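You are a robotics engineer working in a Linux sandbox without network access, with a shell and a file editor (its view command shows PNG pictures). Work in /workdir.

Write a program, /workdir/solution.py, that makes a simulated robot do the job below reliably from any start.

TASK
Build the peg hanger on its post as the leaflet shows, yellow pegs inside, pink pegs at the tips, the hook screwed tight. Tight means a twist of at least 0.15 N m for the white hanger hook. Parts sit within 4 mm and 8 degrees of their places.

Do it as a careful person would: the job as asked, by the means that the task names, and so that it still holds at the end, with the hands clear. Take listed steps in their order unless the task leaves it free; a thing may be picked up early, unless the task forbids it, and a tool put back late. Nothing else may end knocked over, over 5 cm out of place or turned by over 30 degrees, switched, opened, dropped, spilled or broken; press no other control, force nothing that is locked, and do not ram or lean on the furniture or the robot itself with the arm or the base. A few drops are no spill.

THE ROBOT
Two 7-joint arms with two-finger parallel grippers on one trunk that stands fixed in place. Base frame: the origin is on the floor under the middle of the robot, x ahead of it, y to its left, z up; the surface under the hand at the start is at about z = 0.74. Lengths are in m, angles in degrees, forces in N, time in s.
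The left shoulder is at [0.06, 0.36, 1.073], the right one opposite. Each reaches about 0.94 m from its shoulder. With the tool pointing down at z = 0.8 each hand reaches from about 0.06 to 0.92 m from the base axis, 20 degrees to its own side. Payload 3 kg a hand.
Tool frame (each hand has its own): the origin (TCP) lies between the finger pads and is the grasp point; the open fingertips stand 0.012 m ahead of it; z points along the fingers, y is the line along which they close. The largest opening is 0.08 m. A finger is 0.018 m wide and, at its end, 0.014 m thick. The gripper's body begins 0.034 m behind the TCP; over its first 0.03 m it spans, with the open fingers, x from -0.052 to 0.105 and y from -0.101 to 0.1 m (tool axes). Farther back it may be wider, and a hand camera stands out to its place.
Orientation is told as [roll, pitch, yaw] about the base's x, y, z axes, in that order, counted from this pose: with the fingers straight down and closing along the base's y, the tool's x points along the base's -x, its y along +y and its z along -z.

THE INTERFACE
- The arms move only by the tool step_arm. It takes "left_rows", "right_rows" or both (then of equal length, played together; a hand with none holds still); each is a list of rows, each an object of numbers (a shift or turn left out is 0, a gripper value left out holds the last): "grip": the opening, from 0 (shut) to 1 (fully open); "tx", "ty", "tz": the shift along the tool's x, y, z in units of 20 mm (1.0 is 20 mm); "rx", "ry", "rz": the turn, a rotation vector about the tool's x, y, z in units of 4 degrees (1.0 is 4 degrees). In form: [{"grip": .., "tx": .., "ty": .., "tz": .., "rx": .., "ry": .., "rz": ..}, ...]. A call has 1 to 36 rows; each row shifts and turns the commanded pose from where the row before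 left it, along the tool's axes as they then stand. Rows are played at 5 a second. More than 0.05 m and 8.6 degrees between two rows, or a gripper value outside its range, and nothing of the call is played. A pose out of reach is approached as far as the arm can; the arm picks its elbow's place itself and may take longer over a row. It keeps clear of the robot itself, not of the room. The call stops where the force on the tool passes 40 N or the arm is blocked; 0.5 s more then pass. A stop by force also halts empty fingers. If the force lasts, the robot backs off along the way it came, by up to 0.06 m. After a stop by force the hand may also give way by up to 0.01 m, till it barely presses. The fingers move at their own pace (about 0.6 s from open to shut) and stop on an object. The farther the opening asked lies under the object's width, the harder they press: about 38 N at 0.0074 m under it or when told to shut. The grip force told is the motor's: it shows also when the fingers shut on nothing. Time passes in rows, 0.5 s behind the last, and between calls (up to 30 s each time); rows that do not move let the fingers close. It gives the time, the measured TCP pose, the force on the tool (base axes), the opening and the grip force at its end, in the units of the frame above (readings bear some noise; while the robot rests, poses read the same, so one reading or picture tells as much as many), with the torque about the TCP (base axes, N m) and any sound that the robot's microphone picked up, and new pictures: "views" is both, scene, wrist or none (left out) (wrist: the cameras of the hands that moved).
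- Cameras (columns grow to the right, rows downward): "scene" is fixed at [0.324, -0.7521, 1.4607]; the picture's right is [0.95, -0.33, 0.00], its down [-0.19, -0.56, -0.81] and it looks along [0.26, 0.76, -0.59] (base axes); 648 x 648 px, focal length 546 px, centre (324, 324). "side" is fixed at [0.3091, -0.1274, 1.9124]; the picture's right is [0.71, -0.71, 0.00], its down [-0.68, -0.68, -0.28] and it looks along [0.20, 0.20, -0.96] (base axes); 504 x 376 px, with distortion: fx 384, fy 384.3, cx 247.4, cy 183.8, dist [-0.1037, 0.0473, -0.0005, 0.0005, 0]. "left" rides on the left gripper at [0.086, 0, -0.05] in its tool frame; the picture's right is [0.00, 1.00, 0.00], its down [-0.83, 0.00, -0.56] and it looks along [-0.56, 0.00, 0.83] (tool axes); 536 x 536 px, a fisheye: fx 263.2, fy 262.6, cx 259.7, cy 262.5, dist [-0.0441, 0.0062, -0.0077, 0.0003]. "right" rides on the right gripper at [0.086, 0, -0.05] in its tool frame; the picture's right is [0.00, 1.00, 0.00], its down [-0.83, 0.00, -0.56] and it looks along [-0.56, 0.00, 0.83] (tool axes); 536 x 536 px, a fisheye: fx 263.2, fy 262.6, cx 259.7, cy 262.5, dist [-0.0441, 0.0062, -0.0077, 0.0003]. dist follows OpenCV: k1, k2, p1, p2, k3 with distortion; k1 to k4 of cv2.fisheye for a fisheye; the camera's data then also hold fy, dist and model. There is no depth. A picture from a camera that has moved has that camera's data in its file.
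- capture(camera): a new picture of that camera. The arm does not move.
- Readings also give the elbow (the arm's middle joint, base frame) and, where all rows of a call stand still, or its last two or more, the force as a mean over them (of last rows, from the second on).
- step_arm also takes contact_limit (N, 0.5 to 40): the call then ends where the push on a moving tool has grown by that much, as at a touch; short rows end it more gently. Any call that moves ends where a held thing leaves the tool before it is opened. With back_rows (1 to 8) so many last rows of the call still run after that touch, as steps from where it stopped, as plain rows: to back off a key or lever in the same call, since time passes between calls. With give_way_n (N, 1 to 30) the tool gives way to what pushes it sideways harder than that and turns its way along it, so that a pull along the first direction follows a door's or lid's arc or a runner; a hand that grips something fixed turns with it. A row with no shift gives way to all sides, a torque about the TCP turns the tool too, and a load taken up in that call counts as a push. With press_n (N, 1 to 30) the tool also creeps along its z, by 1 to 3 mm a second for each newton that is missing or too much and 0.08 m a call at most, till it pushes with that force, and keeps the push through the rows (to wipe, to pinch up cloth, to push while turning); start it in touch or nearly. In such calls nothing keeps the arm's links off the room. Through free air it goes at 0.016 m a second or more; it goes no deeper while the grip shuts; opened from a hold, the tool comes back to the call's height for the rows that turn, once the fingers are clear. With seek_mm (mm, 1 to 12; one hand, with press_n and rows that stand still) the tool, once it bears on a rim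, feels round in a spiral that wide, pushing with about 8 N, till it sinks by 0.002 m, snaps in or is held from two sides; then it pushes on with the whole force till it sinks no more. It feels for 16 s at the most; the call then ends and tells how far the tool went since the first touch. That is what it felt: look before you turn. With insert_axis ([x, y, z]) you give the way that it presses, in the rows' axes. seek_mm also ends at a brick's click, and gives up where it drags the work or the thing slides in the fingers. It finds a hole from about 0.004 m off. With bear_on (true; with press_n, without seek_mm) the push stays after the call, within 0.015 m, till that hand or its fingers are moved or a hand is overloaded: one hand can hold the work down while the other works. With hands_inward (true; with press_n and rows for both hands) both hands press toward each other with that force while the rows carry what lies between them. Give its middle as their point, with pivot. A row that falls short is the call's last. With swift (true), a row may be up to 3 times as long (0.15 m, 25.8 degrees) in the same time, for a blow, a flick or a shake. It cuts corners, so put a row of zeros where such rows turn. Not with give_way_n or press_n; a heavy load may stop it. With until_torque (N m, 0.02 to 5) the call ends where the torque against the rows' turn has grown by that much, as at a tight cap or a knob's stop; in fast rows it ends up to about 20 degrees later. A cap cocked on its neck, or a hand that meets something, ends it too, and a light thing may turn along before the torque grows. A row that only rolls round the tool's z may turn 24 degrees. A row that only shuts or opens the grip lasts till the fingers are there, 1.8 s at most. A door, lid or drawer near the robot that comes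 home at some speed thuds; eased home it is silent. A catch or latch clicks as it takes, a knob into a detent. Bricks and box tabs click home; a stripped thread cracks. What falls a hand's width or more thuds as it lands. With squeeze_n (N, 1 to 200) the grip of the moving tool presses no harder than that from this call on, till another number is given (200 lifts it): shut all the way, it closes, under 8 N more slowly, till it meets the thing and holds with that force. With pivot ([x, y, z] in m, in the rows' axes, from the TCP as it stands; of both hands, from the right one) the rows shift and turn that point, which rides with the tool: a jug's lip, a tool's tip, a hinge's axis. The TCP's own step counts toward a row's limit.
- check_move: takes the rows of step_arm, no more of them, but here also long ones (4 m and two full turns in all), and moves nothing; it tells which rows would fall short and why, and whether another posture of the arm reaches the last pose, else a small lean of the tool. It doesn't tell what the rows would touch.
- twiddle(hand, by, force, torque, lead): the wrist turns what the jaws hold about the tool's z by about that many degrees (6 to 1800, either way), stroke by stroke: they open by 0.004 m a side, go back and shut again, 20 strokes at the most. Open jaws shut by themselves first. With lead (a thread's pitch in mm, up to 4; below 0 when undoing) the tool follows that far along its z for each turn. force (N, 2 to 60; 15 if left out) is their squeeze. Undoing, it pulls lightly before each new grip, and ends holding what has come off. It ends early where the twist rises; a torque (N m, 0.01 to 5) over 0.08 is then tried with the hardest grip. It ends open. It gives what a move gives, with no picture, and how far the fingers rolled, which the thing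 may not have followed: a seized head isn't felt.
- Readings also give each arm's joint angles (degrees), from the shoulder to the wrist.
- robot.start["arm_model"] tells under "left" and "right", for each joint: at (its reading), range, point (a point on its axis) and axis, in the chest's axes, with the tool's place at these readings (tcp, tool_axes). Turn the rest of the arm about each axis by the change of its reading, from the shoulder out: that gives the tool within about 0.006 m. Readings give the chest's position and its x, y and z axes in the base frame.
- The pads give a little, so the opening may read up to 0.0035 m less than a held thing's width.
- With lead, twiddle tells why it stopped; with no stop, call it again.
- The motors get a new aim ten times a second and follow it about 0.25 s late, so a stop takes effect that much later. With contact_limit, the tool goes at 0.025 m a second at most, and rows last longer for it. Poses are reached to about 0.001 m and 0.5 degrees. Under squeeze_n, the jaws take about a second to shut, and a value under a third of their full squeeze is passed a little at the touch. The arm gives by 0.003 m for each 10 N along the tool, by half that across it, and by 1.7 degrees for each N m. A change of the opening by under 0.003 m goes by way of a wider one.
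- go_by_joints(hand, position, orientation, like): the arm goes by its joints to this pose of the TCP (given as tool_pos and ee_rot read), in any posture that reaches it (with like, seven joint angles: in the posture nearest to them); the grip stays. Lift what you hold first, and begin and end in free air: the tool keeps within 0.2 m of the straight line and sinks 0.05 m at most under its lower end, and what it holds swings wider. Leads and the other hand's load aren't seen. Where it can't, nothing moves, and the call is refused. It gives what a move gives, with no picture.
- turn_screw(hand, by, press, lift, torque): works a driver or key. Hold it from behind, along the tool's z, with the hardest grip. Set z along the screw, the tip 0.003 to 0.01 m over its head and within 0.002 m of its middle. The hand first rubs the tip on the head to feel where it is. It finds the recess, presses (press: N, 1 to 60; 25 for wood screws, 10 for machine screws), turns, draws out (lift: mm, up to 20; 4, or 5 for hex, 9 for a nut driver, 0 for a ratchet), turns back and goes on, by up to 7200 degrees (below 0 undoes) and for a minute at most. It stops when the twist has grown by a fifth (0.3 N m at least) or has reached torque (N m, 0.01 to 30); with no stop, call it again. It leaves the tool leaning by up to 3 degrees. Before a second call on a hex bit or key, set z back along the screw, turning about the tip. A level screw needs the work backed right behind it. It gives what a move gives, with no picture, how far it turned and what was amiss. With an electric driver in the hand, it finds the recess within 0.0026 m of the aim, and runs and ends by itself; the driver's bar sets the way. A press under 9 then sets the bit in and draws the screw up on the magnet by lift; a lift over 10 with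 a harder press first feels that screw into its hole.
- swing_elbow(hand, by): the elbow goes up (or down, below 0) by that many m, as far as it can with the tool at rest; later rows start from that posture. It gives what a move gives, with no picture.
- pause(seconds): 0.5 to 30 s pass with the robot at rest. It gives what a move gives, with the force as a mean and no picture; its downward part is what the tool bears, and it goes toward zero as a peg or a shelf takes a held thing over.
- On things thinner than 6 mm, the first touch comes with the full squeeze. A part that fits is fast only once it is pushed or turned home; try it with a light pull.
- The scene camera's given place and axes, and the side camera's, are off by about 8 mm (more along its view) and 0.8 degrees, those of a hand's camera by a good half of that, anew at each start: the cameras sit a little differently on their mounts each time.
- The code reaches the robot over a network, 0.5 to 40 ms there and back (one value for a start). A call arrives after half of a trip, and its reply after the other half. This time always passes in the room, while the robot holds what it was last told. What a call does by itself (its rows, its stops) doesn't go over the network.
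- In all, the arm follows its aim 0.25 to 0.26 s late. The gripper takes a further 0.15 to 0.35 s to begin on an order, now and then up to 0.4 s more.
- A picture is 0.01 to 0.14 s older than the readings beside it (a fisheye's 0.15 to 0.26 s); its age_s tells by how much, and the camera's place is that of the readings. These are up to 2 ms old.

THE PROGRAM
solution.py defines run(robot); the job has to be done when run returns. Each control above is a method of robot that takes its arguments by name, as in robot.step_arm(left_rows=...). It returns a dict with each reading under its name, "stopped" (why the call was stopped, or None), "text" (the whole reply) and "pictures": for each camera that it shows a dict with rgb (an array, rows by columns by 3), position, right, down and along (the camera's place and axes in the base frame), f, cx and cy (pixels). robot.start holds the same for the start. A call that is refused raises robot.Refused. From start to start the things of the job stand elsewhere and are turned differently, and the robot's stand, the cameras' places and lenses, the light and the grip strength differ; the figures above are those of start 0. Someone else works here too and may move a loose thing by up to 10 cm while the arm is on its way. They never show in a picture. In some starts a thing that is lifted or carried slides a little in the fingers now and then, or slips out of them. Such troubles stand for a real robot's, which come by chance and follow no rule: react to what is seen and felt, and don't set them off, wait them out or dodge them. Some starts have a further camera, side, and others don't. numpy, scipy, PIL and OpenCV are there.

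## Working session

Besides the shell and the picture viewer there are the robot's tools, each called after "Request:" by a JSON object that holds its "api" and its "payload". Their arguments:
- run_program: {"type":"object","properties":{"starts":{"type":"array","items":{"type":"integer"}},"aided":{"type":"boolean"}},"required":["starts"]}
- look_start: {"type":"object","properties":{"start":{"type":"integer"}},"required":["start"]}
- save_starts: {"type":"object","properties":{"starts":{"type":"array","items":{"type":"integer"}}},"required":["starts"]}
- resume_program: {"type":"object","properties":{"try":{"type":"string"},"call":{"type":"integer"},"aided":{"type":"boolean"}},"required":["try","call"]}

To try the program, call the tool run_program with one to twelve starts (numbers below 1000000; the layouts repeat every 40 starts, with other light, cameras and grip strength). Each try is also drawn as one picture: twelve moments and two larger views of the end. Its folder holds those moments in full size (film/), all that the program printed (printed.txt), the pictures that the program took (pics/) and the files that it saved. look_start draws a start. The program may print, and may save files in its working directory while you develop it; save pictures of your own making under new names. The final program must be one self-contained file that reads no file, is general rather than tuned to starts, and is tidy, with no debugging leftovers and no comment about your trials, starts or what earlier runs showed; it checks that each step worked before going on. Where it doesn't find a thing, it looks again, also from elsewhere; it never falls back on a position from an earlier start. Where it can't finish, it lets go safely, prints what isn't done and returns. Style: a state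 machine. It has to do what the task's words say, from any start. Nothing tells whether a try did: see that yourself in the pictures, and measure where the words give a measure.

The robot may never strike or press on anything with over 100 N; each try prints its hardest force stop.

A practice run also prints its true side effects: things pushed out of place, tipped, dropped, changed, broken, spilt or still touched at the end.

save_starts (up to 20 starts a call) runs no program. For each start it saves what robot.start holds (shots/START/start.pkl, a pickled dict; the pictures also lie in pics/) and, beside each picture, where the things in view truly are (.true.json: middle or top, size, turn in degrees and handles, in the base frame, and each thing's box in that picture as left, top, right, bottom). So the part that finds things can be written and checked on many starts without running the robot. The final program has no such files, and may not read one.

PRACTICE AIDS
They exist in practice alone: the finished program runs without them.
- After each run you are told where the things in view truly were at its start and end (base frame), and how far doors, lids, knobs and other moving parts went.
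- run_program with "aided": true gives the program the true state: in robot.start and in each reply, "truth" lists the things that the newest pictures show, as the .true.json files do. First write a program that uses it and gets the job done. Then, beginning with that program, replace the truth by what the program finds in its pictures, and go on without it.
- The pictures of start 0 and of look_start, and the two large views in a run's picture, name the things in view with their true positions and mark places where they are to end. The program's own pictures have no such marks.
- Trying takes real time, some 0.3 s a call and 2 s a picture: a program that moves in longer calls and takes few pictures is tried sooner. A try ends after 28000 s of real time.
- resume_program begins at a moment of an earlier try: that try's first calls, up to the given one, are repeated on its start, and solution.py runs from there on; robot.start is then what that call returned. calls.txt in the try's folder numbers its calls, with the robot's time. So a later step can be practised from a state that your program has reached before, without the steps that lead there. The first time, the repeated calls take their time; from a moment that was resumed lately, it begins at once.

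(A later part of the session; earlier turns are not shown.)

```bash
cd /workdir && cat src/40_hand.py
```

```text
# ---------------------------------------------------------------- the hands

ROW_KEYS = ("tx", "ty", "tz", "rx", "ry", "rz")
FULL_OPENING = 0.08
REACH = (0.26, 0.708)
ROLL_LIMIT = 152
ELBOW_ROOM = 0.11


class Dropped(Setback):
    """The held part has left the fingers."""


class Rig:
    """The robot and its newest readings."""

    def __init__(self, robot):
        self.robot, self.readings = robot, robot.start

    def call(self, control, **arguments):
        try:
            self.readings = getattr(self.robot, control)(**arguments)
        except self.robot.Refused as refusal:
            raise Setback(f"{control} was refused: {refusal}") from None
        return self.readings["stopped"]


class Linkage:
    """An arm's joints. Like the robot, it follows a path with the least joint motion."""

    def __init__(self, model, chest):
        self.zero, self.ranges = np.array(model["at"]), np.array(model["range"])
        self.points, self.axes = carried(chest, model["point"]), unit(np.array(model["axis"]) @ chest[:3, :3].T)
        self.tool = chest @ framed(model["tcp"], model["tool_axes"])

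    def frames(self, joints):
        """The tool's pose, the joints' places and the Jacobian."""
        moved, points, axes = EYE, [], []
        for point, axis, angle in zip(self.points, self.axes, joints - self.zero):
            points.append(carried(moved, point))
            axes.append(moved[:3, :3] @ axis)
            moved = moved @ shift(*point) @ turn(*axis * angle) @ shift(*-point)
        tool = moved @ self.tool
        return tool, np.array(points), np.c_[np.cross(axes, spot(tool) - points), axes].T

    def follow(self, joints, pose):
        for share in (0.5, 1, 1):
            tool, _, jacobian = self.frames(joints)
            miss = np.r_[spot(pose) - spot(tool), np.radians(rotation_of(pose @ inverse(tool)))]
            step = jacobian.T @ np.linalg.solve(jacobian @ jacobian.T + 1e-4 * np.eye(6), miss)
            joints = joints + share * np.degrees(step)
        return joints

    def swings(self, joints, way):
        """The postures that the elbow passes as it swings one way with the tool at rest."""
        tool, postures, last = self.frames(joints)[0], [], way * np.array([1, 0, -1, 0, 1, 0, 0])
        for _ in range(10):
            idle = np.linalg.svd(self.frames(joints)[2])[2][-1]
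            last = idle * np.sign(idle @ last)
            joints = self.follow(joints + 15 * last, tool)
            postures.append(joints)
        return postures

    def postures(self, joints, poses):
        return list(itertools.accumulate(poses, self.follow, initial=joints))[1:]

    def elbow(self, joints):
        return self.frames(joints)[1][3]

    def unease(self, joints, wall):
        """Over 1 where the elbow leans far or nears the wall, or where a joint nears its end."""
        shoulder, elbow, wrist = self.frames(joints)[1][[0, 3, 4]]
        side = unit(np.cross(wrist - shoulder, [0, 0, 1]))
        lean = abs(side @ (elbow - shoulder)) / (norm(np.cross(elbow - shoulder, unit(wrist - shoulder))) + 0.03)
        spare = np.delete(np.minimum(joints - self.ranges[:, 0], self.ranges[:, 1] - joints), 3).min()
        return max(lean / 0.45, abs(joints[[0, 2]]).max() / 95, (20 - spare) / 12, (elbow[1] - wall + 0.16) / 0.045)


class Hand:
    """One arm with its gripper and camera. The aim is the pose last asked of it."""

    def __init__(self, rig, side):
        self.rig, self.side = rig, side
        self.sign = 1 if side == "left" else -1
        start = rig.readings
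        self.linkage = Linkage(start["arm_model"][side], framed(start["chest position"], start["chest axes"]))
        self.shoulder = self.linkage.points[0]
        self.mount, self.wood, self.aim = MOUNT, None, self.pose
        self.load, self.hold, self.tare, self.active = None, None, np.zeros(3), True

    def reading(self, name):
        return np.array(self.rig.readings[f"{self.side}_{name}"])

    @property
    def pose(self):
        pose = shift(*self.reading("tool_pos"))
        pose[:3, :3] = Rotation.from_euler("xyz", self.reading("ee_rot"), degrees=True).as_matrix()
        return pose @ DOWN

    @property
    def width(self):
        return float(self.reading("gripper_width"))

    @property
    def force(self):
        """The force on the tool; a steady mean if the hand has just rested."""
        return self.reading("mean force" if f"{self.side}_mean force" in self.rig.readings else "wrist_force")

    def wrist(self, tool):
        """Where the wrist is for a tool pose, and the last joint's turn from mid-range."""
        axis = tool[:3, 2]
        knuckle = spot(tool) - 0.2104 * axis
        ray = knuckle - self.shoulder
        outward = unit(ray - (ray @ axis) * axis)
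        roll = np.degrees(np.arctan2(-outward @ tool[:3, 1], -outward @ tool[:3, 0]))
        return knuckle - 0.088 * outward, wrapped(roll + 45 * self.sign)

    def backbend(self, tool, wrist):
        """By how much the tool points higher than the forearm does with the elbow up."""
        ray = wrist - self.shoulder
        stretch, level = norm(ray), norm(ray[:2])
        slope = np.arctan2(-ray[2], level) + np.arccos((stretch ** 2 + 0.0476) / (0.786 * stretch)) + 0.21
        return np.degrees(np.arcsin(np.sin(slope) * tool[:2, 2] @ ray[:2] / level + np.cos(slope) * tool[2, 2]))

    def strain(self, tool):
        """Zero for an easy pose, growing toward the arm's limits, infinite beyond them."""
        wrist, roll = self.wrist(tool)
        stretch = norm(wrist - self.shoulder)
        if not REACH[0] < stretch < REACH[1] or abs(roll) > ROLL_LIMIT or lean_of(tool @ DOWN) > 78:
            return np.inf
        bend = self.backbend(tool, wrist)
        if bend > 20:
            return np.inf
        return sum(max(0.0, term) for term in ((stretch - REACH[1]) / 0.02 + 2, (abs(roll) - ROLL_LIMIT) / 20 + 1, bend / 10))

    def within_reach(self, tool):
        wrist, roll = self.wrist(tool)
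        return REACH[0] - 0.01 < norm(wrist - self.shoulder) < REACH[1] + 0.006 and abs(roll) < ROLL_LIMIT + 8

    def attitude(self, tool):
        """A pose as position, lean and a heading that is counted within the wrist's range."""
        hinge = np.cross([0, 0, -1], tool[:3, 2])
        lean = unit(hinge) * lean_of(tool @ DOWN)
        heading = yaw_of(turn(*-lean) @ tool @ DOWN)
        ray = spot(tool) - self.shoulder
        expected = np.degrees(np.arctan2(ray[1], ray[0])) + self.wrist(tool)[1] - 45 * self.sign
        return np.r_[spot(tool), lean, expected + wrapped(heading - expected)]

    def line(self, start, end, stride=0.04, twist=7.5):
        """The poses along the straight way from one pose to another."""
        states = self.attitude(start), self.attitude(end)
        change = states[1] - states[0]
        count = int(max(norm(change[:3]) / stride, np.hypot(norm(change[3:6]), change[6]) / twist) + 0.999)
        return [shift(*state[:3]) @ turn(*state[3:6]) @ turn(z=state[6]) @ DOWN
                for state in np.linspace(*states, max(count, 1) + 1)[1:]]

    def play(self, poses, opening=None, **options):
        """Goes through the poses; returns why it was stopped, if it was."""
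        for done in range(0, len(poses), 36):
            rows = []
            for pose in poses[done:done + 36]:
                step = inverse(self.aim) @ pose
                rows.append(dict(zip(ROW_KEYS, np.r_[spot(step) / 0.02, rotation_of(step) / 4].round(5).tolist())))
                self.aim = pose
            if opening is not None:
                rows[0]["grip"] = float(opening / FULL_OPENING)
            stopped = self.rig.call("step_arm", **{self.side + "_rows": rows}, **options)
            distance, angle = apart(self.aim, self.pose)
            if not stopped and (distance > 4 * MM or angle > 1.5): log("  SHORT", round(distance / MM, 1), round(angle, 1), [l[:150] for l in self.rig.readings["text"].split("\n") if not l.startswith(("left_", "right_", "chest", "time"))])  #DEV
            if stopped or distance > 4 * MM or angle > 1.5:
                self.aim = self.pose
            self.check_load()
            if stopped:
                return stopped
        return None

    def unload(self):
        """Notes that the load stays where it is now; returns it."""
        part, self.load = self.load, None
        part.pose = self.pose @ self.hold
        return part

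    def check_load(self):
        if self.load is not None and self.width < 3 * MM:
            raise Dropped(f"the {self.load.shape.name} slipped out")

    def fly(self, poses, opening=None):
        """Goes through poses in free air."""
        stopped = self.play(poses, opening)
        if stopped or apart(self.pose, poses[-1])[0] > 0.012:
            raise Setback(f"the {self.side} hand did not arrive ({stopped})")

    def go(self, goal, opening=None, stride=0.04):
        self.fly(self.line(self.aim, goal, stride), opening)

    def travel(self, space, goal, opening=None):
        """Goes to a goal by a free way, and stops to set the elbow where it would drift too far."""
        width = opening or self.width
        corners = [self.aim, *space.route(self, goal, width)]
        poses = [pose for start, end in zip(corners, corners[1:]) for pose in self.line(start, end)]

        def unease(joints, count):
            way = [self.aim, *poses, raised(goal, -0.04)][:count + 2]
            return max(self.linkage.unease(posture, space.walls[1]) for posture in self.linkage.postures(joints, way))

        def roomy(pose):
            return space.travel_gap(self, pose, width) > 0.02

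        while poses:
            joints, count = self.reading("joint angles"), len(poses)
            if unease(joints, count) > 1:
                count = next((n for n in range(6 if roomy(self.aim) else 1, count) if roomy(poses[n - 1])), count)
                if roomy(self.aim) and unease(joints, count + 2) > 1:
                    self.swing_elbow(lambda posture: unease(posture, count + 4))
                ahead = self.linkage.postures(self.reading("joint angles"), poses[:count])
                limit = max(space.walls[1] - ELBOW_ROOM, self.linkage.elbow(joints)[1] + 5 * MM)
                count = next((n for n, posture in enumerate(ahead) if self.linkage.elbow(posture)[1] > limit), count)
                if not count:
                    raise Setback("the elbow would come too near the wall")
            self.fly(poses[:count], opening)
            del poses[:count]

    def swing_elbow(self, unease):
        joints = self.reading("joint angles")
        swings = [self.linkage.swings(joints, way) for way in (1, -1)]
        options = [swing[:count] for swing in swings for count in range(1, len(swing) + 1)]
        best = min([[joints]] + options, key=lambda postures: unease(postures[-1]) + 0.02 * len(postures))
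        log("swing", self.side, len(best), round(unease(joints), 2), round(unease(best[-1]), 2))  #DEV
        with contextlib.suppress(Setback):
            for posture in best[::-3][::-1]:
                self.rig.call("go_by_joints", hand=self.side, like=posture.tolist(),
                              position=self.reading("tool_pos").tolist(), orientation=self.reading("ee_rot").tolist())
        self.aim = self.pose

    def feel(self, goal, stride, limit):
        """Goes to a goal unless it touches something on the way; returns whether it did."""
        for _ in range(2):
            if not self.play(self.line(self.aim, goal, stride), contact_limit=limit):
                return False
            if norm(self.push()) > 0.8:
                break
        return True

    def push(self):
        """The steady force on the tool, beyond what it bore in free air."""
        self.rest()
        return self.force - self.tare

    def corrected(self, target, point):
        """The aim that brings a point of the tool most of the way to where it is at the target."""
        miss = carried(target, point) - carried(self.pose, point)
        skew = rotation_of(target @ inverse(self.pose))
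        pivot = shift(*carried(self.aim, point))
        return shift(*miss * [0.8, 0.8, 1]) @ pivot @ turn(*0.7 * skew) @ inverse(pivot) @ self.aim

    def settle(self, target, point=(0, 0, 0), tolerance=0.35 * MM):
        for _ in range(4):
            miss = carried(target, point) - carried(self.pose, point)
            if norm(miss * [1, 1, 0.3]) < tolerance and apart(target, self.pose)[1] < 0.6:
                break
            self.play(self.line(self.aim, self.corrected(target, point)))

    def slide(self, target, point, heights, limit):
        """Goes to each of these heights (mm) over a target, which gives way to a push from the side.

        Returns whether something stopped it.
        """
        for height in heights:
            miss, push = carried(self.pose, point) - carried(target, point), (self.force - self.tare) * [1, 1, 0]
            if norm(push) > 2:
                target = shift(*unit(push) * (unit(push) @ miss + 0.15 * MM * norm(push))) @ target
            stride = MM if abs(miss[2] / MM - height) < 8.5 else 3 * MM
            touched = self.feel(self.corrected(raised(target, height * MM), point), stride, limit)
            log("    slide", round(height, 1), ((carried(self.pose, point) - carried(target, point)) / MM).round(1), (self.force - self.tare).round(1), touched)  #DEV
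            if touched or abs(self.force[2] - self.tare[2]) > limit + 1:
                return True
        return False

    def ease_off(self, most):
        """Rises, by up to so many mm, until the load no longer presses on anything."""
        for _ in np.arange(0, most, 2):
            if self.push()[2] < 0.7:
                break
            self.go(raised(self.aim, 2 * MM))

    def draw_out(self, height):
        """Lifts the load, unless something comes up with it; returns whether it came free."""
        start, heights = self.pose, np.linspace(0, height / MM, int(height / 0.012) + 2)[1:]
        return not any(self.slide(start, (0, 0, 0), [height], 4) or self.push()[2] < -1.3 for height in heights)

    def roll(self, angle, stride, **options):
        """Turns about the tool's axis, clockwise as seen from behind; returns whether it was stopped."""
        angles = np.linspace(0, angle, int(abs(angle) / stride + 0.999) + 1)[1:]
        return self.play([self.aim @ turn(z=angle) for angle in angles], **options) is not None

    def seek(self):
        """Feels round for the way in, then pushes home."""
        down = (self.aim[:3, :3].T @ [0, 0, -1]).tolist()
        self.rig.call("step_arm", **{self.side + "_rows": [{}] * 3}, press_n=3, seek_mm=3, insert_axis=down)
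        self.aim = self.pose
        self.check_load()

    def rub(self, step):
        """Moves along the table while the fingertips press down."""
        down = (self.aim[:3, :3].T @ [0, 0, -1]).tolist()
        way = self.line(self.aim, shift(*step) @ self.aim, 4 * MM)
        self.play([self.aim] * 3 + way, press_n=4, insert_axis=down)
        self.aim = self.pose

    def grip(self, opening):
        self.rig.call("step_arm", **{self.side + "_rows": [{"grip": float(opening / FULL_OPENING)}]})

    def rest(self):
        self.rig.call("pause", seconds=0.5)
        self.check_load()

    def look(self):
        self.rest()
        if self.load is not None:
            self.load.pose = self.pose @ self.hold
        self.tare = self.force
        view = View(self.rig.robot.capture(camera=self.side)["pictures"][self.side], self)
        if self.wood is None:
            self.wood = view.wood
        return view
```

```bash
cd /workdir && cat src/50_plan.py
```

```text
# ---------------------------------------------------------------- the room

def find_wall(view, axis, along, across):
    """The foot of a wall: where the wood gives way to a bluer tone."""
    points = np.full((len(along), len(across), 3), TABLE)
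    points[..., axis], points[..., 1 - axis] = along[:, None], across
    seen = view.shows(points.reshape(-1, 3)).reshape(points.shape[:2])
    rows = seen.mean(1) > 0.4
    blue = np.percentile(np.where(seen, sample(view.tone, view.project(points))[..., 2], 9), 20, axis=1)[rows]
    wood = blue < (np.median(blue[:40]) + np.median(blue[-15:])) / 2
    return along[rows][wood].max() if wood.any() else along[-1]


def find_leaflet(views, low, high):
    """Where between two lines of y a leaflet stands, white within its edges and less so around them."""
    ring = np.concatenate([np.linspace(start, end, 10, False)
                           for start, end in zip(oblong(2, 2), np.roll(oblong(2, 2), 1, 0))])
    probes = np.concatenate([stacked(ring * np.add([148.5, 210], margin) + [148.5, 0], [0])
                             for margin in (-9, -22, 9, 22)])
    poses = [shift(x, y, TABLE) @ turn(z=yaw) for x in np.arange(0.74, 1.0, 0.012)
             for y in np.arange(low, high, 0.015) for yaw in range(-15, 16, 3)]
    points = np.array([carried(pose @ SHEET, probes * MM) for pose in poses])
    signs = np.repeat([1, -1], len(probes) // 2)
    scores = sum(view.likeness("white", view.project(points)) @ signs for view in views)
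    return fit(LEAFLET, poses[scores.argmax()], views, (8, 8, 3, 0, 0, 2))


# ---------------------------------------------------------------- keeping clear

HAND_BULK = np.array([[[-31, -104, -120], [31, 104, -60]], [[-56, -21, -88], [-28, 21, -43]],
                      [[72, -21, -89], [113, 21, -42]], [[28, -8, -103], [82, 8, -63]],
                      [[-47, -47, -260], [47, 47, -117]], [[-26, -96, -165], [26, 96, -117]]]) * MM
WRIST_RADIUS = 0.085
FINGERS = slice(-6, None)


@functools.cache
def hand_boxes(millimetres):
    """The hand as boxes; the last six are the fingers, with room to spare sideways."""
    boxes = np.r_[HAND_BULK, gripper_shape(millimetres * MM).boxes()]
    boxes[FINGERS] += np.array([[-1, -1, 0], [1, 1, 0]]) * MM
    return boxes


def backed(tool, pose, distance):
    """A tool pose on its way to a part in this pose: from above if both are fairly upright, else along the fingers."""
    return raised(tool, distance) if lean_of(pose) < 20 and lean_of(tool @ DOWN) < 45 else tool @ shift(z=-distance)


class Space:
    """The free space between the walls (x of the back one, y of the left one) and some things."""

    def __init__(self, walls, things):
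        self.walls = walls
        self.points = np.concatenate([np.zeros((0, 3))] + [thing.points() for thing in things])

    def near(self, low, high):
        return self.points[((self.points > low - 0.03) & (self.points < high + 0.03)).all(1)]

    def box_gaps(self, boxes, pose):
        """Each box's distance from the nearest thing or wall, and its height over the table."""
        middles = carried(pose, boxes.mean(1))
        spans = np.ptp(boxes, axis=1) / 2 @ abs(pose[:3, :3]).T
        low, high = middles - spans, middles + spans
        gaps = np.minimum((self.walls - high[:, :2]).min(1), 0.03)
        near = self.near(low.min(0), high.max(0))
        if len(near):
            local = carried(inverse(pose), near)
            outside = np.maximum(np.maximum(boxes[:, None, 0] - local, local - boxes[:, None, 1]), 0)
            gaps = np.minimum(gaps, np.sqrt(np.einsum("bpk,bpk->bp", outside, outside).min(1)))
        return gaps, low[:, 2] - TABLE

    def part_gap(self, shape, pose):
        """A part's distance from the nearest thing or wall."""
        corners = carried(pose, np.concatenate(shape.corners))
        near = carried(inverse(pose), self.near(corners.min(0), corners.max(0)))
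        gaps = [(near @ normals.T - depths).max(1).min(initial=0.03) for normals, depths, _, _ in shape.solids]
        return min(*gaps, (self.walls - corners[:, :2]).min())

    def hand_gaps(self, hand, tool, opening):
        """The room around the fingers and around the rest of the hand."""
        gaps = np.minimum(*self.box_gaps(hand_boxes(round(opening / MM)), tool))
        wrist = hand.wrist(tool)[0]
        around = min(*self.walls - wrist[:2], wrist[2] - TABLE, norm(self.points - wrist).min(initial=1)) - WRIST_RADIUS
        return gaps[FINGERS].min(), min(gaps[:-6].min(), around)

    def crowding(self, hand, tool, opening, pose=EYE):
        """What it costs to bring the tool to a part in this pose; infinite where it cannot be done."""
        least = 1.0
        for distance in (0, 0.02, 0.05, 0.08):
            passed = backed(tool, pose, distance)
            if hand.strain(passed) == np.inf:
                return np.inf
            fingers, body = self.hand_gaps(hand, passed, opening)
            least = min(least, body)
            if fingers < 0.5 * MM or least < 3 * MM:
                return np.inf
        return 3 * max(0.0, 1 - least / 0.012)

    def travel_gap(self, hand, tool, opening):
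        gap = min(self.hand_gaps(hand, tool, opening))
        if hand.load is not None:
            shape, pose = hand.load.shape, tool @ hand.hold
            gap = min(gap, self.part_gap(shape, pose), shape.bottom(pose) - TABLE)
        return gap

    def route(self, hand, goal, opening):
        """The corners of a free way from the hand's aim to a goal, with as wide a margin as there is."""
        start = hand.aim
        ends = [(end, self.travel_gap(hand, end, opening)) for end in (start, goal)]
        least = min(0.2 * MM, ends[0][1])
        far = norm(spot(goal)[:2] - spot(start)[:2]) > 0.07
        ways = [out + back[::-1] for out in self.exits(hand, start, far) for back in self.exits(hand, goal, far)]
        ways.sort(key=lambda way: norm(np.diff([spot(pose) for pose in way], axis=0)).sum() + 0.02 * len(way))

        def passable(pose, margin):
            wanted = min([margin] + [gap - MM + 0.1 * apart(end, pose)[0] for end, gap in ends])
            return hand.within_reach(pose) and self.travel_gap(hand, pose, opening) >= max(wanted, least)

        def free(one, other, margin):
            key = one.tobytes(), other.tobytes(), margin
            if key not in checked:
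                checked[key] = all(passable(pose, margin) for pose in hand.line(one, other, 0.015, 10)[::-1])
            return checked[key]

        checked = {}
        for margin, way in itertools.product((0.012, 0.006, 0.003), ways):
            legs = sorted(zip(way, way[1:]), key=lambda leg: norm(spot(leg[0]) - spot(leg[1])))
            if all(free(*leg, margin) for leg in legs):
                return way[1:]
        raise Setback(f"no free way for the {hand.side} hand")

    def exits(self, hand, pose, far):
        """Short ways out of a pose: straight up, or first to one side."""
        lowest = self.box_gaps(hand_boxes(0), pose)[1].min() - 0.025
        if hand.load is not None:
            lowest = min(lowest, hand.load.shape.bottom(pose @ hand.hold) - TABLE)
        least = max(0.0, 0.08 - lowest) if far else 0.0
        ways = [[pose, raised(pose, least + more)] if least + more else [pose]
                for more in (0, 0.025, 0.05, 0.08, 0.12, 0.18)]
        for step in polygon(1, 6):
            near, aside = shift(*0.025 * step) @ pose, shift(*0.13 * step) @ pose
            ways += [[pose, side, raised(side, least + more)] for side in (near, aside) for more in (0.03, 0.12)]
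            ways.append([pose, raised(pose, least + 0.05), raised(aside, least + 0.12)])
        behind = pose @ shift(z=-0.08)
        return ways + [[pose, behind, raised(behind, least + more)] for more in (0, 0.08)]


# ---------------------------------------------------------------- grasps

Grasp = collections.namedtuple("Grasp", "tool width cost drop", defaults=[0.0])
Move = collections.namedtuple("Move", "cost hand part grasp seat goal errand", defaults=[None])
Drag = collections.namedtuple("Drag", "hand part tool step")
SPARE_OPENING = 11 * MM
TILTS = 0, 10, -10, 20, -20, 30, -30, 40, -40


def tip_depth(tilt):
    """How far the fingertips reach below the grasp point (mm)."""
    return 12 * np.cos(np.radians(tilt)) + 9.5 * abs(np.sin(np.radians(tilt)))


def from_above(x, z, heading, tilt, width, cost=0.0):
    tool = shift(x * MM, 0, z * MM) @ turn(z=heading) @ DOWN @ turn(y=tilt)
    return Grasp(tool, width * MM, cost + abs(tilt) / 15 + (tilt / 40) ** 2)


def slanting(floor, side, heading, tilt, width, cost):
    """A grasp whose fingertips keep off two planes: one at a height, and one to the side that they point to."""
    sine, cosine = abs(np.sin(np.radians(tilt))), np.cos(np.radians(tilt))
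    tips = shift(np.sign(tilt) * (1.5 - side + 9.5 * cosine) * MM, 0, (floor + 9.5 * sine) * MM)
    return Grasp(turn(z=heading) @ tips @ DOWN @ turn(y=tilt) @ shift(z=-12 * MM), width * MM, cost)


def lying_peg_grasp(heading, tilt):
    """A slanting grasp of a peg's head that keeps the fingers off the table; the peg is let go half way in."""
    width, half = (20.2, 7) if heading % 180 else (14, 10.1)
    return slanting(-4.7, half, heading, tilt, width, 6 + abs(abs(tilt) - 45) / 10)._replace(drop=28 * MM)


def rolled_arm_grasp(roll, x, heading, tilt):
    """A slanting grasp of an arm that lies on its side or its back, to stand it on end."""
    width, half = (9.8, 8) if roll % 180 else (16, 4.9)
    grasp = from_above(x, 1.5 - half + tip_depth(tilt), heading, tilt, width, 2)
    return grasp._replace(tool=shift(z=4.9 * MM) @ turn(x=roll) @ grasp.tool)


def all_round(shape, grasps, step):
    """The grasps turned in steps about the shape's axis, but for those in which the hand would hit the shape."""
    space = Space(np.full(2, np.inf), [Part(shape, EYE)])
    turned = [grasp._replace(tool=turn(z=yaw) @ grasp.tool) for grasp in grasps for yaw in range(0, 360, step)]
    return [grasp for grasp in turned
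            if space.box_gaps(hand_boxes(round((grasp.width + SPARE_OPENING) / MM)), grasp.tool)[0].min() > 0]


def hub_grasps():
    """By the pin or by a tab; from the side for a hub that lies upside down."""
    pin = [from_above(0, 36.5 + tip_depth(tilt), 0, tilt, 11.4) for tilt in TILTS]
    tabs = [from_above(36, 20 + tip_depth(tilt), heading, tilt, 6, 3) for heading in (0, 180) for tilt in TILTS]
    sideways = [from_above(44, 32, heading, sign * tilt, 6, 3)
                for heading, sign in ((0, 1), (180, -1)) for tilt in (90, 104)]
    return all_round(HUB, pin, 20) + all_round(HUB, tabs + sideways, 60)


def arm_grasps():
    bar = [from_above(x, 1.5 + tip_depth(tilt), heading, tilt, 16, (x - 25) / 50 + 0.5 * (heading == 0))
           for x in (25, 45, 70, 95, 112) for heading in (0, 180) for tilt in TILTS]
    socket = [from_above(0.1, 11.3 + tip_depth(tilt), heading, tilt, 21, 1.5)
              for heading in (90, 270) for tilt in TILTS]
    sideways = [slanting(10.8, 8, heading, sign * tilt, 21, 5) for heading in (90, 270) for sign in (1, -1)
                for tilt in (35, 45, 55)]
    return bar + socket + sideways + [rolled_arm_grasp(roll, 88, heading, sign * tilt) for roll in (90, 180, 270)
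                                      for heading, sign in ((0, 1), (180, -1)) for tilt in (15, 25, 40)]


def hook_grasps():
    """By the ring's wire or across the ring; by the boss for a hook that lies on its side."""
    steep = -95, -80, -65, 65, 80, 95
    wire = [from_above(0, RING, 0, tilt, 8.7) for tilt in TILTS + steep]
    wire = [grasp._replace(tool=grasp.tool @ shift(z=-21.5 * MM)) for grasp in wire]
    ring = [from_above(0, RING + 2, 90, tilt, 50.1, 3) for tilt in TILTS + steep]
    boss = [from_above(4 * np.sign(tilt), 6.5 + tip_depth(tilt), 0, tilt, 30) for tilt in (-68, 68)]
    return all_round(HOOK, wire + ring, 180) + all_round(HOOK, boss, 20)


def peg_grasps():
    """By the head. For a slot with little room, the peg is let go before it is home."""
    headings = 0, 90, 180, 270
    head = [from_above(0, 1.3 + tip_depth(tilt), heading, tilt, *((20.2, 2.5) if heading % 180 else (14, 0)))
            for heading in headings for tilt in range(-30, 31, 5)]
    early = [grasp._replace(cost=grasp.cost + drop / 9, drop=drop * MM) for grasp in head for drop in (18, 36)]
    return head + early + [lying_peg_grasp(heading, sign * tilt)
                           for heading in headings for sign in (1, -1) for tilt in (30, 40, 50, 60, 75, 90)]


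@functools.cache
def grasps_of(shape):
    return {HUB: hub_grasps, ARM: arm_grasps, HOOK: hook_grasps}.get(shape, peg_grasps)()


def presses_on(part):
    """Tool poses in which the shut fingertips hover just over the top of a part, the best first."""
    points, way = part.points(), part.lengthwise
    choices = np.random.default_rng(0).uniform([-35, -0.46, -9, 0], [60, 0.46, 9, 360], (8000, 4))
    for tilt, share, side, heading in sorted(choices, key=lambda choice: norm(choice[:3] / [30, 0.3, 9])):
        place = part.middle + share * np.ptp(points @ way) * way
        place[2] = points[norm((points - place)[:, :2]) < 0.017, 2].max(initial=place[2]) + 3 * MM
        tip = np.array([-np.clip(tilt, -9, 9), side, 12]) * MM
        yield shift(*place) @ turn(z=heading) @ DOWN @ turn(y=tilt) @ shift(*-tip)


def sticks_behind(part, way):
    """Poses of an upright peg about to push a part one way: low at its centre of mass, else at its highest end."""
    points = part.points()
    high = points[points[:, 2] > max(TABLE + 12.5 * MM, points[:, 2].min() + 12 * MM)]
    aims = [(10.6, high.mean(0))] if len(high) else []
    if not 0.5 < abs(part.lengthwise[:2] @ way) < 0.97:
        aims.insert(0, (6, carried(part.pose, part.shape.centre)))
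    for height, aim in aims:
        lane = shift(*aim[:2], TABLE + (height + PEG_DEPTH) * MM) @ turn(z=np.degrees(np.arctan2(way[1], way[0])))
        along, across, _ = carried(inverse(lane), points).T
        start = lane @ shift(along[abs(across) < 9 * MM].min(initial=0) - 14 * MM)
        yield from (start @ turn(z=yaw) for yaw in sorted(range(0, 360, 15), key=lambda yaw: abs(wrapped(yaw, 90))))


def sweep(step):
    """The shifts along a step on the table, the farthest first."""
    return [shift(*step * share) for share in np.linspace(1, 0, int(norm(step) / 0.012) + 2)]


def shunning(tool, shunned):
    """The surcharge for a tool pose that is like those at which something went wrong."""
    return sum(2.0 for other in shunned if norm(spot(tool) - spot(other)) < 0.012 and apart(tool, other)[1] < 16)


def best_move(walls, things, offers, goals, grasps, shunned):
    """The cheapest way for one hand to take one of the offered parts to one of the goals.

    Offers are (cost, hand, part) and goals are (cost, seat, pose of the part).
    """
    options = []
    for (price, hand, part), grasp in itertools.product(offers, grasps):
        taking = price + grasp.cost + hand.strain(part.pose @ grasp.tool)
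        if taking < np.inf:
            options += [Move(taking + cost + hand.strain(goal @ grasp.tool), hand, part, grasp, seat, goal)
                        for cost, seat, goal in goals if seat.parent is None or lean_of(grasp.tool @ DOWN) < 62]
    spaces = {part: Space(walls, [thing for thing in things if thing is not part]) for _, _, part in offers}
    known, best = {}, None

    def crowding(move, pose):
        tool = pose @ move.grasp.tool
        key = move.hand, tool.tobytes()
        if key not in known:
            known[key] = spaces[move.part].crowding(move.hand, tool, move.grasp.width + SPARE_OPENING, pose)
            known[key] += shunning(tool, shunned)
        return known[key]

    for move in sorted(options, key=lambda move: move.cost):
        bound = np.inf if best is None else best.cost
        if move.cost >= bound:
            break
        cost = move.cost + crowding(move, move.part.pose)
        if cost < bound:
            cost += crowding(move, raised(move.goal, min(move.grasp.drop, move.seat.depth)))
            best = move._replace(cost=cost) if cost < bound else best
    return best
```

```bash
cd /workdir && cat src/55_model.py
```

```text
# ---------------------------------------------------------------- what is where

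STEPS = {HUB: 1, ARM: 6, HOOK: 1, PEGS["yellow"]: 6, PEGS["pink"]: 6}
HOOK_LOOSE, HOOK_TIGHT = 47.2, 38.0
ON_HANGER = (0.7, 1, 0.5, 0.3, 0.5, 1.5)
SEATED = (1, 1, 1.5, 1, 2, 2)
LYING = (3, 3, 0.4, 0, 0, 3)
OVERTURNED = shift(z=20.9 * MM) @ turn(y=5.2) @ turn(x=180)
ASLANT = 55
PLACES = np.mgrid[0.43:0.76:0.04, -0.15:0.41:0.04].reshape(2, -1).T


class Seat:
    """A place on a parent. A part is engaged over the last stretch of its way down, the depth."""

    def __init__(self, parent, place, depth):
        self.parent, self.place, self.depth = parent, place, depth * MM

    @property
    def pose(self):
        return self.place if self.parent is None else self.parent.pose @ self.place

    def poses(self, shape):
        """The poses in which a part fits."""
        if self.parent is None:
            return [self.place]
        upright = shift(*spot(self.pose)) @ turn(z=yaw_of(self.pose))
        return [upright @ turn(z=yaw) for yaw in range(0, 360, 30 if shape is HOOK else shape.period)]

    def holds(self, part):
        """Whether a part is all the way in."""
        relative = inverse(self.pose) @ part.pose
        return norm(spot(relative)[:2]) < 3 * MM and spot(relative)[2] < 3 * MM and lean_of(relative) < 6


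class Bench:
    """The room, the post, the rack, the parts and their seats, as far as they are known."""

    def __init__(self):
        self.walls, self.post, self.rack = np.array([2.0, 2.0]), None, None
        self.leaflets, self.parts, self.holes, self.ghosts = [], [], [], []
        self.seats = {shape: [] for shape in STEPS}

    def things(self, *but):
        everything = self.post, self.rack, *self.leaflets, *self.parts
        return [thing for thing in everything if thing is not None and thing not in but]

    def space(self, *but):
        return Space(self.walls, self.things(*but))

    def around(self, part):
        """The things that may hide some of a part."""
        return [thing for thing in self.things(part) if norm(thing.middle - part.middle) < 0.2]

    def built(self, shape):
        return [part for part in self.parts if part.shape is shape and part.seat in self.seats[shape]]

    def loose(self, shape):
        return [part for part in self.parts if part.shape is shape and part.seat not in self.seats[shape]]

    def vacant(self, seats):
        return [seat for seat in seats if all(part.seat is not seat for part in self.parts)]

    def next_shape(self):
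        return next((shape for shape, count in STEPS.items() if len(self.built(shape)) < count), None)

    def set_post(self, pose):
        self.post = Part(POST, pose)
        self.seats[HUB] = [Seat(self.post, shift(z=77.6 * MM) @ turn(z=30), 10.4)]

    def set_rack(self, pose):
        self.rack = Part(RACK, pose)
        self.holes = [Seat(self.rack, hole, PEG_DEPTH) for hole in HOLES]

    def put(self, part, seat):
        """Notes where a part sits, and the seats that it offers once it is built in."""
        part.seat = seat
        for seats in self.seats.values():
            seats[:] = [other for other in seats if other.parent is not part]
        if part in self.built(HUB):
            self.seats[ARM] = [Seat(part, turn(z=yaw) @ shift(36 * MM, 0, 18 * MM), 18) for yaw in range(0, 360, 60)]
            self.seats[HOOK] = [Seat(part, shift(z=HOOK_LOOSE * MM), 2.5)]
        if part in self.built(ARM):
            for colour, x in SLOTS.items():
                self.seats[PEGS[colour]].append(Seat(part, shift(x * MM, 0, 9.8 * MM), PEG_DEPTH))

    def move(self, part, pose):
        """Gives a part a new pose; what sits in it goes along."""
        for other in self.parts:
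            if other.seat is not None and other.seat.parent is part:
                self.move(other, pose @ inverse(part.pose) @ other.pose)
        part.pose = pose

    def refit(self, part, views, spreads, least=SURE):
        """Corrects a part's pose from the views; returns whether they show it."""
        axes = shift(*spot(part.pose)) @ turn(z=yaw_of(part.pose))
        pose, match = fit(part.shape, part.pose, views, spreads, COARSE, self.around(part), axes, 3)
        log("  refit", part.shape.name, say(pose), "moved", np.round(np.multiply(apart(pose, part.pose), [1000, 1]), 1), "match", round(match, 2))  #DEV
        if match > least:
            self.move(part, pose)
        return match > least

    def tell_side_up(self, arm, view):
        """An arm on its back looks much like an upright one; gives it the pose that matches better."""
        fits = [fit(ARM, pose, [view], LYING, COARSE, self.around(arm), shift(*spot(pose)), 1)
                for pose in (arm.pose, arm.pose @ OVERTURNED)]
        log("  side up", [round(match, 2) for _, match in fits])  #DEV
        if fits[1][1] > max(fits[0][1] + 0.04, SURE):
            arm.pose = fits[1][0]

    def rack_top(self):
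        return rack_top_shape(tuple(not self.vacant([hole]) for hole in self.holes))

    def refit_rack(self, view):
        others = [thing for thing in self.around(self.rack) if thing.seat not in self.holes]
        pose, match = fit(self.rack_top(), self.rack.pose, [view], (3, 3, 0.3, 0, 0, 2), COARSE, others, rounds=3)
        log("  rack", say(pose), "moved", np.round(np.multiply(apart(pose, self.rack.pose), [1000, 1]), 1), "match", round(match, 2))  #DEV
        if match > 0.4:
            self.move(self.rack, pose)
        return match > 0.4

    def follow_hanger(self, view):
        """Notes how the hanger has turned in its play; returns by how much its tips stand turned counterclockwise."""
        hub, arms = self.built(HUB)[0], self.built(ARM)
        sight = spot(view.camera) - spot(hub.pose)
        if sight[2] < 0.07 or norm(sight[:2]) > 0.3:
            return 0.0
        face = stacked(np.concatenate([oblong(4, 14, x) for x in (30, 42, 78, 90, 118)]), [9.8]) * MM
        points = carried(inverse(hub.pose), np.concatenate([carried(arm.pose, face) for arm in arms]))
        poses = [hub.pose @ turn(z=yaw) for yaw in np.arange(-9, 9.1, 0.5)]
        scores = [view.likeness("blue", view.project(carried(pose, points))[None]).sum() for pose in poses]
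        before, tips = hub.pose, []
        self.move(hub, poses[gaussian_filter1d(scores, 1.5).argmax()])
        for arm in arms:
            pegs = [peg for peg in self.built(PEGS["pink"]) if peg.seat.parent is arm]
            if pegs and self.refit(pegs[0], [view], (2, 2, 0.5, 0.5, 0.5, 2), 0.6):
                tips.append(spot(pegs[0].pose))
            elif not pegs and self.refit(arm, [view], ON_HANGER, 0.6):
                tips.append(carried(arm.pose, [SLOTS["pink"] * MM, 0, 0]))
        if not tips:
            self.move(hub, before)
            return 0.0
        x, y, _ = carried(inverse(self.seats[HUB][0].pose), tips).T
        log("  twist", np.round(wrapped(np.degrees(np.arctan2(y, x)), 60), 1))  #DEV
        return wrapped(np.degrees(np.arctan2(y, x)), 60).mean()

    def thread_left(self):
        """How far the hook still stands above the arms (mm)."""
        return (spot(self.built(HOOK)[0].pose) - spot(self.built(HUB)[0].pose))[2] / MM - HOOK_TIGHT

    def measure_room(self, left, right):
        """Finds the walls and the leaflets in the two hands' views from their lookouts."""
        self.walls = np.array([find_wall(right[-1], 0, np.arange(0.8, 1.3, 0.002), np.arange(-0.4, -0.08, 0.01)),
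                               find_wall(left[-1], 1, np.arange(0.3, 0.8, 0.002), np.arange(0.5, 0.9, 0.01))])
        found = find_leaflet(left + right, -0.1, 0.3), find_leaflet(right, -0.9, -0.5)
        self.leaflets = [Part(LEAFLET, pose) for pose, _ in found]
        log("room", self.walls, [(say(pose), round(match, 2)) for pose, match in found])  #DEV

    def missing(self):
        """How many parts of each shape are not accounted for."""
        counts = {shape: count - sum(part.shape is shape for part in self.parts) for shape, count in STEPS.items()}
        return {shape: count for shape, count in counts.items() if count > 0}

    def forget(self, part):
        """Strikes off a part that is not where it was thought to be, and what was thought to sit in it."""
        for other in [other for other in self.parts if other.seat is not None and other.seat.parent is part]:
            self.forget(other)
        self.put(part, None)
        self.parts.remove(part)

    def take_stock(self, views, place=None):
        """Adds what the views show of the rack and the missing parts: upright, or near a place in any pose."""
        low, high = (0.3, -0.5), np.minimum(self.walls - 0.02, 1.05)
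        if self.rack is None:
            full = rack_top_shape((True,) * len(HOLES))
            found = [item for view in views for item in search(view, full, low, high, self.things())]
            if found:
                self.set_rack(max(found, key=first)[1])
        if self.built(HOOK):
            self.follow_hanger(views[-1])
        for hole in self.vacant(self.holes):
            shape = self.shows_peg(hole, views)
            if shape in self.missing() and place is None:
                self.parts.append(Part(shape, hole.pose, hole))
            elif shape in self.missing():
                self.read_seat(shape, hole, views)
        for shape in self.missing():
            for seat in self.vacant(self.seats[shape]):
                self.read_seat(shape, seat, views)
        for shape, count in self.missing().items():
            if place is not None:
                self.admit(shape, search_around(views, shape, place, self.things(), (TABLE, TABLE + RACK_TOP * MM)))
            elif shape not in PEGS.values():
                self.admit(shape, [item for view in views for item in search(view, shape, low, high, self.things(), most=count)])

    def shows_peg(self, seat, views):
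        """The kind of peg whose head the views show over a hole or a slot, if any."""
        top = carried(seat.pose, stacked(np.r_[oblong(17, 11), oblong(17, 0), oblong(0, 11)], [9.6]) * MM)
        blinds = self.built(HOOK) + self.built(ARM)
        for view in sorted(views, key=lambda view: norm(spot(view.camera) - spot(seat.pose))):
            if view.shows(top).all() and not any(part.hides(top, spot(view.camera), 0.0).any() for part in blinds):
                pixels = view.project(top)[None]
                shares = {colour: view.likeness(f"{colour} or glaring {colour}", pixels).mean() for colour in PEGS}
                colour = max(shares, key=shares.get)
                return PEGS[colour] if shares[colour] > -0.4 else None
        return None

    def read_seat(self, shape, seat, views):
        """Notes a part that is found to sit in its seat."""
        part = Part(shape, seat.pose)
        others = self.around(part)
        fits = [fit(shape, pose, views, SEATED, COARSE[1:], others) for pose in seat.poses(shape)[:6]]
        part.pose, match = max(fits, key=lambda item: item[1])
        log("  read seat", shape.name, round(match, 2))  #DEV
        if match > SURE + 0.1 and seat.holds(part) and shape in self.missing():
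            self.parts.append(part)
            self.put(part, seat)

    def admit(self, shape, found):
        """Takes up the best of the finds that are neither known already nor known to be false."""
        for merit, pose in sorted(found, key=lambda item: -item[0]):
            part = Part(shape, pose)
            known = any(norm(part.middle - other.middle) < 0.025 for other in self.parts if other.shape is shape)
            doubts = sum(norm(part.middle - ghost.middle) < 0.005 for ghost in self.ghosts if ghost.shape is shape)
            if merit > 0.36 + 0.1 * doubts and not known and shape in self.missing():
                log("  found", shape.name, say(pose), round(merit, 2))  #DEV
                self.parts.append(part)

    def find_rack(self, view):
        """Looks for the rack around its last place."""
        shape, middle = self.rack_top(), spot(self.rack.pose)
        others = [thing for thing in self.things(self.rack) if thing.seat not in self.holes]
        chart = Chart(view, shape.colour, middle[:2] - 0.3, middle[:2] + 0.3, TABLE, others)
        guesses = [chart.best_shift(shape, self.rack.pose @ turn(z=yaw), 0.13)[1] for yaw in range(-42, 43, 6)]
        pose, match = max((fit(shape, guess, [view], ON_TABLE, COARSE, others) for guess in guesses),
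                          key=lambda item: item[1])
        log("  find rack", say(pose), round(match, 2))  #DEV
        if match > SURE:
            self.move(self.rack, pose)
        return match > SURE


# ---------------------------------------------------------------- what to move next

def tipped(part):
    return part.shape in (HUB, HOOK) and lean_of(part.pose) > ASLANT - 10


def setting_down(part):
    """How a part is put on the table.

    A peg lies, and an arm that has rolled over is stood on end. A hub or a hook that has
    tipped over is turned back far enough to settle upright by itself.
    """
    if part.shape in PEGS.values():
        return max(part.shape.rests[:4], key=lambda rest: rest[2, :3] @ part.pose[2, :3])
    if part.shape is ARM and lean_of(part.pose) > 50 and abs(part.pose[2, 0]) < 0.7:
        return shift(z=10.4 * MM) @ turn(y=-90)
    if tipped(part):
        pose = turn(*unit(np.cross(part.pose[:3, 2], [0, 0, 1])) * (lean_of(part.pose) - ASLANT)) @ part.pose
        return raised(pose, -part.shape.bottom(pose))
    return EYE


class Planner:
    """Picks the hand, the part, the grasp and the seat for the next move."""

    def __init__(self, bench, hands):
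        self.bench, self.hands, self.shunned = bench, hands, []

    def next_move(self, shape):
        """Parts that lie about go first, the nearest first; of the pegs' slots, the hardest to reach."""
        parts = sorted(self.bench.loose(shape), key=self.distance)
        seats = self.bench.vacant(self.bench.seats[shape])
        strays = [part for part in parts if part.seat is None]
        goals, outlets = seats + self.bench.vacant(self.bench.holes) * (shape in PEGS.values()), {}
        for part in strays:
            move = self.direct([part], self.priced(goals, [part]))
            if move is None:
                outlets[part] = self.priced(goals, [part]) | self.onward([part], goals, self.table_seats(part))
                move = self.direct([part], outlets[part])
            if move:
                return self.rescue(move) or move
        if strays:
            return next(filter(None, (self.drag(part, outlets[part]) for part in strays)), None)
        moves = [self.direct(parts, self.priced([seat], parts)) for seat in seats]
        for seat, move in zip(seats, moves):
            relay = move is None and self.direct(parts, self.onward(parts, [seat], self.bench.vacant(self.bench.holes)))
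            if relay:
                return relay
        return max(filter(None, moves), key=first, default=None)

    def distance(self, part):
        return norm(part.middle[:2] - self.bench.post.middle[:2])

    def direct(self, parts, prices, ignored=()):
        """The cheapest move of one of the parts to one of the seats for which there is a price."""
        if not (parts and prices):
            return None
        shape = parts[0].shape
        offers = [(0.5 * (not hand.active) + 4 * min(self.distance(part), 0.25), hand, part)
                  for hand in self.hands for part in parts]
        goals = [(price, seat, pose) for seat, price in prices.items() for pose in seat.poses(shape)]
        return best_move(self.bench.walls, self.bench.things(*ignored), offers, goals, grasps_of(shape), self.shunned)

    def priced(self, seats, parts):
        """The seats, each with how much an arm in it would be in the way of the arms that still lie around."""
        others = [other for other in self.bench.loose(ARM) if other not in parts and parts[0].shape is ARM]
        return {seat: sum(4 * max(0.0, 1 - norm((other.middle - carried(seat.pose, ARM.middle))[:2]) / 0.2)
                          for other in others) for seat in seats}

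    def onward(self, parts, seats, stops):
        """The stops from which such a part can be taken on to one of the seats, each with what that costs."""
        prices, ignored = self.priced(seats, parts), parts if len(parts) == 1 else ()
        moves = {stop: self.direct([Part(parts[0].shape, stop.pose)], prices, ignored) for stop in stops}
        return {stop: move.cost for stop, move in moves.items() if move}

    def graspable(self, shape, pose, space, effort=1.5):
        return any(space.crowding(hand, pose @ grasp.tool, grasp.width + SPARE_OPENING, pose) < effort
                   for grasp in grasps_of(shape) for hand in self.hands if hand.strain(pose @ grasp.tool) < effort)

    def rescue(self, move):
        """A move or a drag that first gets a part out of a corner in which this move would shut it."""
        strays = [part for part in self.bench.parts if part.seat is None]
        placed = Part(move.part.shape, move.goal)
        for part in strays:
            if part is move.part or self.distance(part) > 0.3 or move.seat.parent is None:
                continue
            if self.graspable(part.shape, part.pose, Space(self.bench.walls, self.bench.things(part, move.part) + [placed])):
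                continue
            stops = dict.fromkeys(self.table_seats(part), 0.0)
            rescue = self.direct([part], stops)
            if not rescue and not self.graspable(part.shape, part.pose, self.bench.space(*strays), np.inf):
                rescue = self.drag(part, stops)
            if rescue:
                return rescue
        return None

    def drag(self, part, outlets):
        """A way to shift a part along the table: the shortest that frees it for an outlet, else one toward the open."""
        space = self.bench.space(part)
        poses = [shift(*place - part.middle[:2]) @ part.pose for place in PLACES]
        opening = [carried(pose, part.shape.middle)[:2] for pose in poses
                   if space.part_gap(part.shape, pose) > 0.015 and self.graspable(part.shape, pose, space)] or PLACES[:1]
        least = min(3 * MM, space.part_gap(part.shape, part.pose) - MM)
        heading = turn(z=np.degrees(np.arctan2(*part.lengthwise[1::-1])))[:2, :2]
        steps = [heading @ way * length for length in (0.04, 0.07, 0.1, 0.02) for way in polygon(1, 16)]
        steps = [step for step in steps if (part.middle[:2] + step > (0.39, -0.3)).all()
                 and all(space.part_gap(part.shape, moved @ part.pose) >= least for moved in sweep(step))]
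        options = []
        for surcharge, ways in ((0.0, self.pulls), (0.03, self.pokes)):
            for step, way in ways(part, steps, space):
                moved = Part(part.shape, shift(*0.8 * step) @ part.pose)
                if self.graspable(part.shape, moved.pose, space, 3) and self.direct([moved], outlets, [part]):
                    return way
                remoteness = norm(opening - moved.middle[:2]).min() - 2 * min(self.distance(moved), 0.2)
                options.append((remoteness + surcharge, way))
        return min(options, key=first, default=(0, None))[1]

    def pulls(self, part, steps, space):
        """The steps by which a part can be pulled with the shut fingers on its top, each with how."""
        presses = [(hand, tool) for tool in presses_on(part) for hand in self.hands
                   if hand.strain(tool) < np.inf and not shunning(tool, self.shunned)
                   and space.crowding(hand, tool, 0.0) < np.inf]
        for step in steps:
            for hand, tool in presses[::len(presses) // 200 + 1]:
                if all(space.crowding(hand, moved @ tool, 0.0) < np.inf for moved in sweep(step)):
                    yield step, Drag(hand, part, tool, step)
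                    break

    def pokes(self, part, steps, space):
        """The steps by which a part can be pushed with a peg for a stick, each with the move that borrows the peg."""
        borrowings = [move for move in map(self.borrowing, self.hands) if move]
        for step in steps:
            push = step + 12 * MM * unit(step)
            for start, move in itertools.product(sticks_behind(part, unit(step)), borrowings):
                if all(space.crowding(move.hand, moved @ start @ move.grasp.tool, move.grasp.width) < np.inf
                       and space.part_gap(move.part.shape, moved @ start) > 0.5 * MM for moved in sweep(push)):
                    yield step, move._replace(errand=Drag(move.hand, part, start @ move.grasp.tool, push))
                    break

    def borrowing(self, hand):
        """A move in which the hand takes a peg by the very top of its head and puts it back."""
        grasps = [from_above(0, 16, heading, 0, 14) for heading in (0, 180)]
        moves = [best_move(self.bench.walls, self.bench.things(), [(9 * (peg.seat not in self.bench.holes), hand, peg)],
                           [(0.0, peg.seat, peg.pose)], grasps, self.shunned)
                 for peg in self.bench.parts if peg.shape in PEGS.values() and peg.seat is not None]
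        return min(filter(None, moves), key=first, default=None)

    def tow(self):
        """A move that pulls the rack, by one of its pegs, out from under the hanger's tips."""
        rack = self.bench.rack
        axis = carried(inverse(rack.pose), spot(self.bench.post.pose))
        away = (np.clip(axis, RACK.cloud.min(0), RACK.cloud.max(0)) - axis) @ rack.pose[:3, :3].T * [1, 1, 0]
        if norm(away) > 0.162:
            return None
        moves = []
        for peg in (part for part in self.bench.parts if part.seat in self.bench.holes):
            offset = peg.middle - rack.middle
            price = 40 * abs(np.cross(unit(away), offset)[2]) - 10 * unit(away) @ offset
            grasps = [grasp for grasp in grasps_of(peg.shape) if not grasp.drop]
            moves.append(best_move(self.bench.walls, self.bench.things(), [(price, hand, peg) for hand in self.hands],
                                   [(0.0, peg.seat, peg.pose)], grasps, self.shunned))
        move = min(filter(None, moves), key=first, default=None)
        step = unit(away) * min(0.038, 0.185 - norm(away))
        return move and move._replace(errand=Drag(move.hand, rack, move.goal @ move.grasp.tool, step))

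    def way_out(self, hand, stops):
        """A move that puts the hand's load down in one of these seats, else on the table."""
        part, space = hand.load, self.bench.space(hand.load)
        grasp, moves = Grasp(inverse(hand.hold), hand.width, 0.0, 28 * MM), []
        for stop in stops + self.table_seats(part):
            for goal in stop.poses(part.shape):
                tool = raised(goal, min(grasp.drop, stop.depth) + 2 * MM) @ grasp.tool
                cost = space.crowding(hand, tool, hand.width + SPARE_OPENING, goal) + hand.strain(tool)
                cost += 5 * norm(spot(tool) - spot(hand.pose)) + shunning(tool, self.shunned) + 4 * (stop.parent is None)
                moves.append(Move(cost, hand, part, grasp, stop, goal))
        return min((move for move in moves if move.cost < np.inf), key=first, default=None)

    def table_seats(self, part):
        """A few roomy places on the table."""
        points = self.bench.space(part).points[:, :2]
        gaps = np.array([norm(points - place).min() for place in PLACES])
        gaps = np.minimum(gaps, (self.bench.walls - PLACES).min(1) - 0.06)
        gaps = np.minimum(gaps, norm(PLACES - self.bench.post.middle[:2]) - 0.12)
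        chosen = []
        for index in np.argsort(0.1 * abs(PLACES[:, 1] - 0.1) - np.minimum(gaps, 0.12)):
            if gaps[index] > 0.075 and len(chosen) < 4 and all(norm(PLACES[index] - other) > 0.09 for other in chosen):
                chosen.append(PLACES[index])
        rest = setting_down(part)
        rest = shift(*-carried(rest, part.shape.middle)[:2]) @ rest
        return [Seat(None, shift(*place, TABLE) @ turn(z=yaw) @ rest, 0)
                for place in chosen for yaw in range(0, 360, 30)]
```

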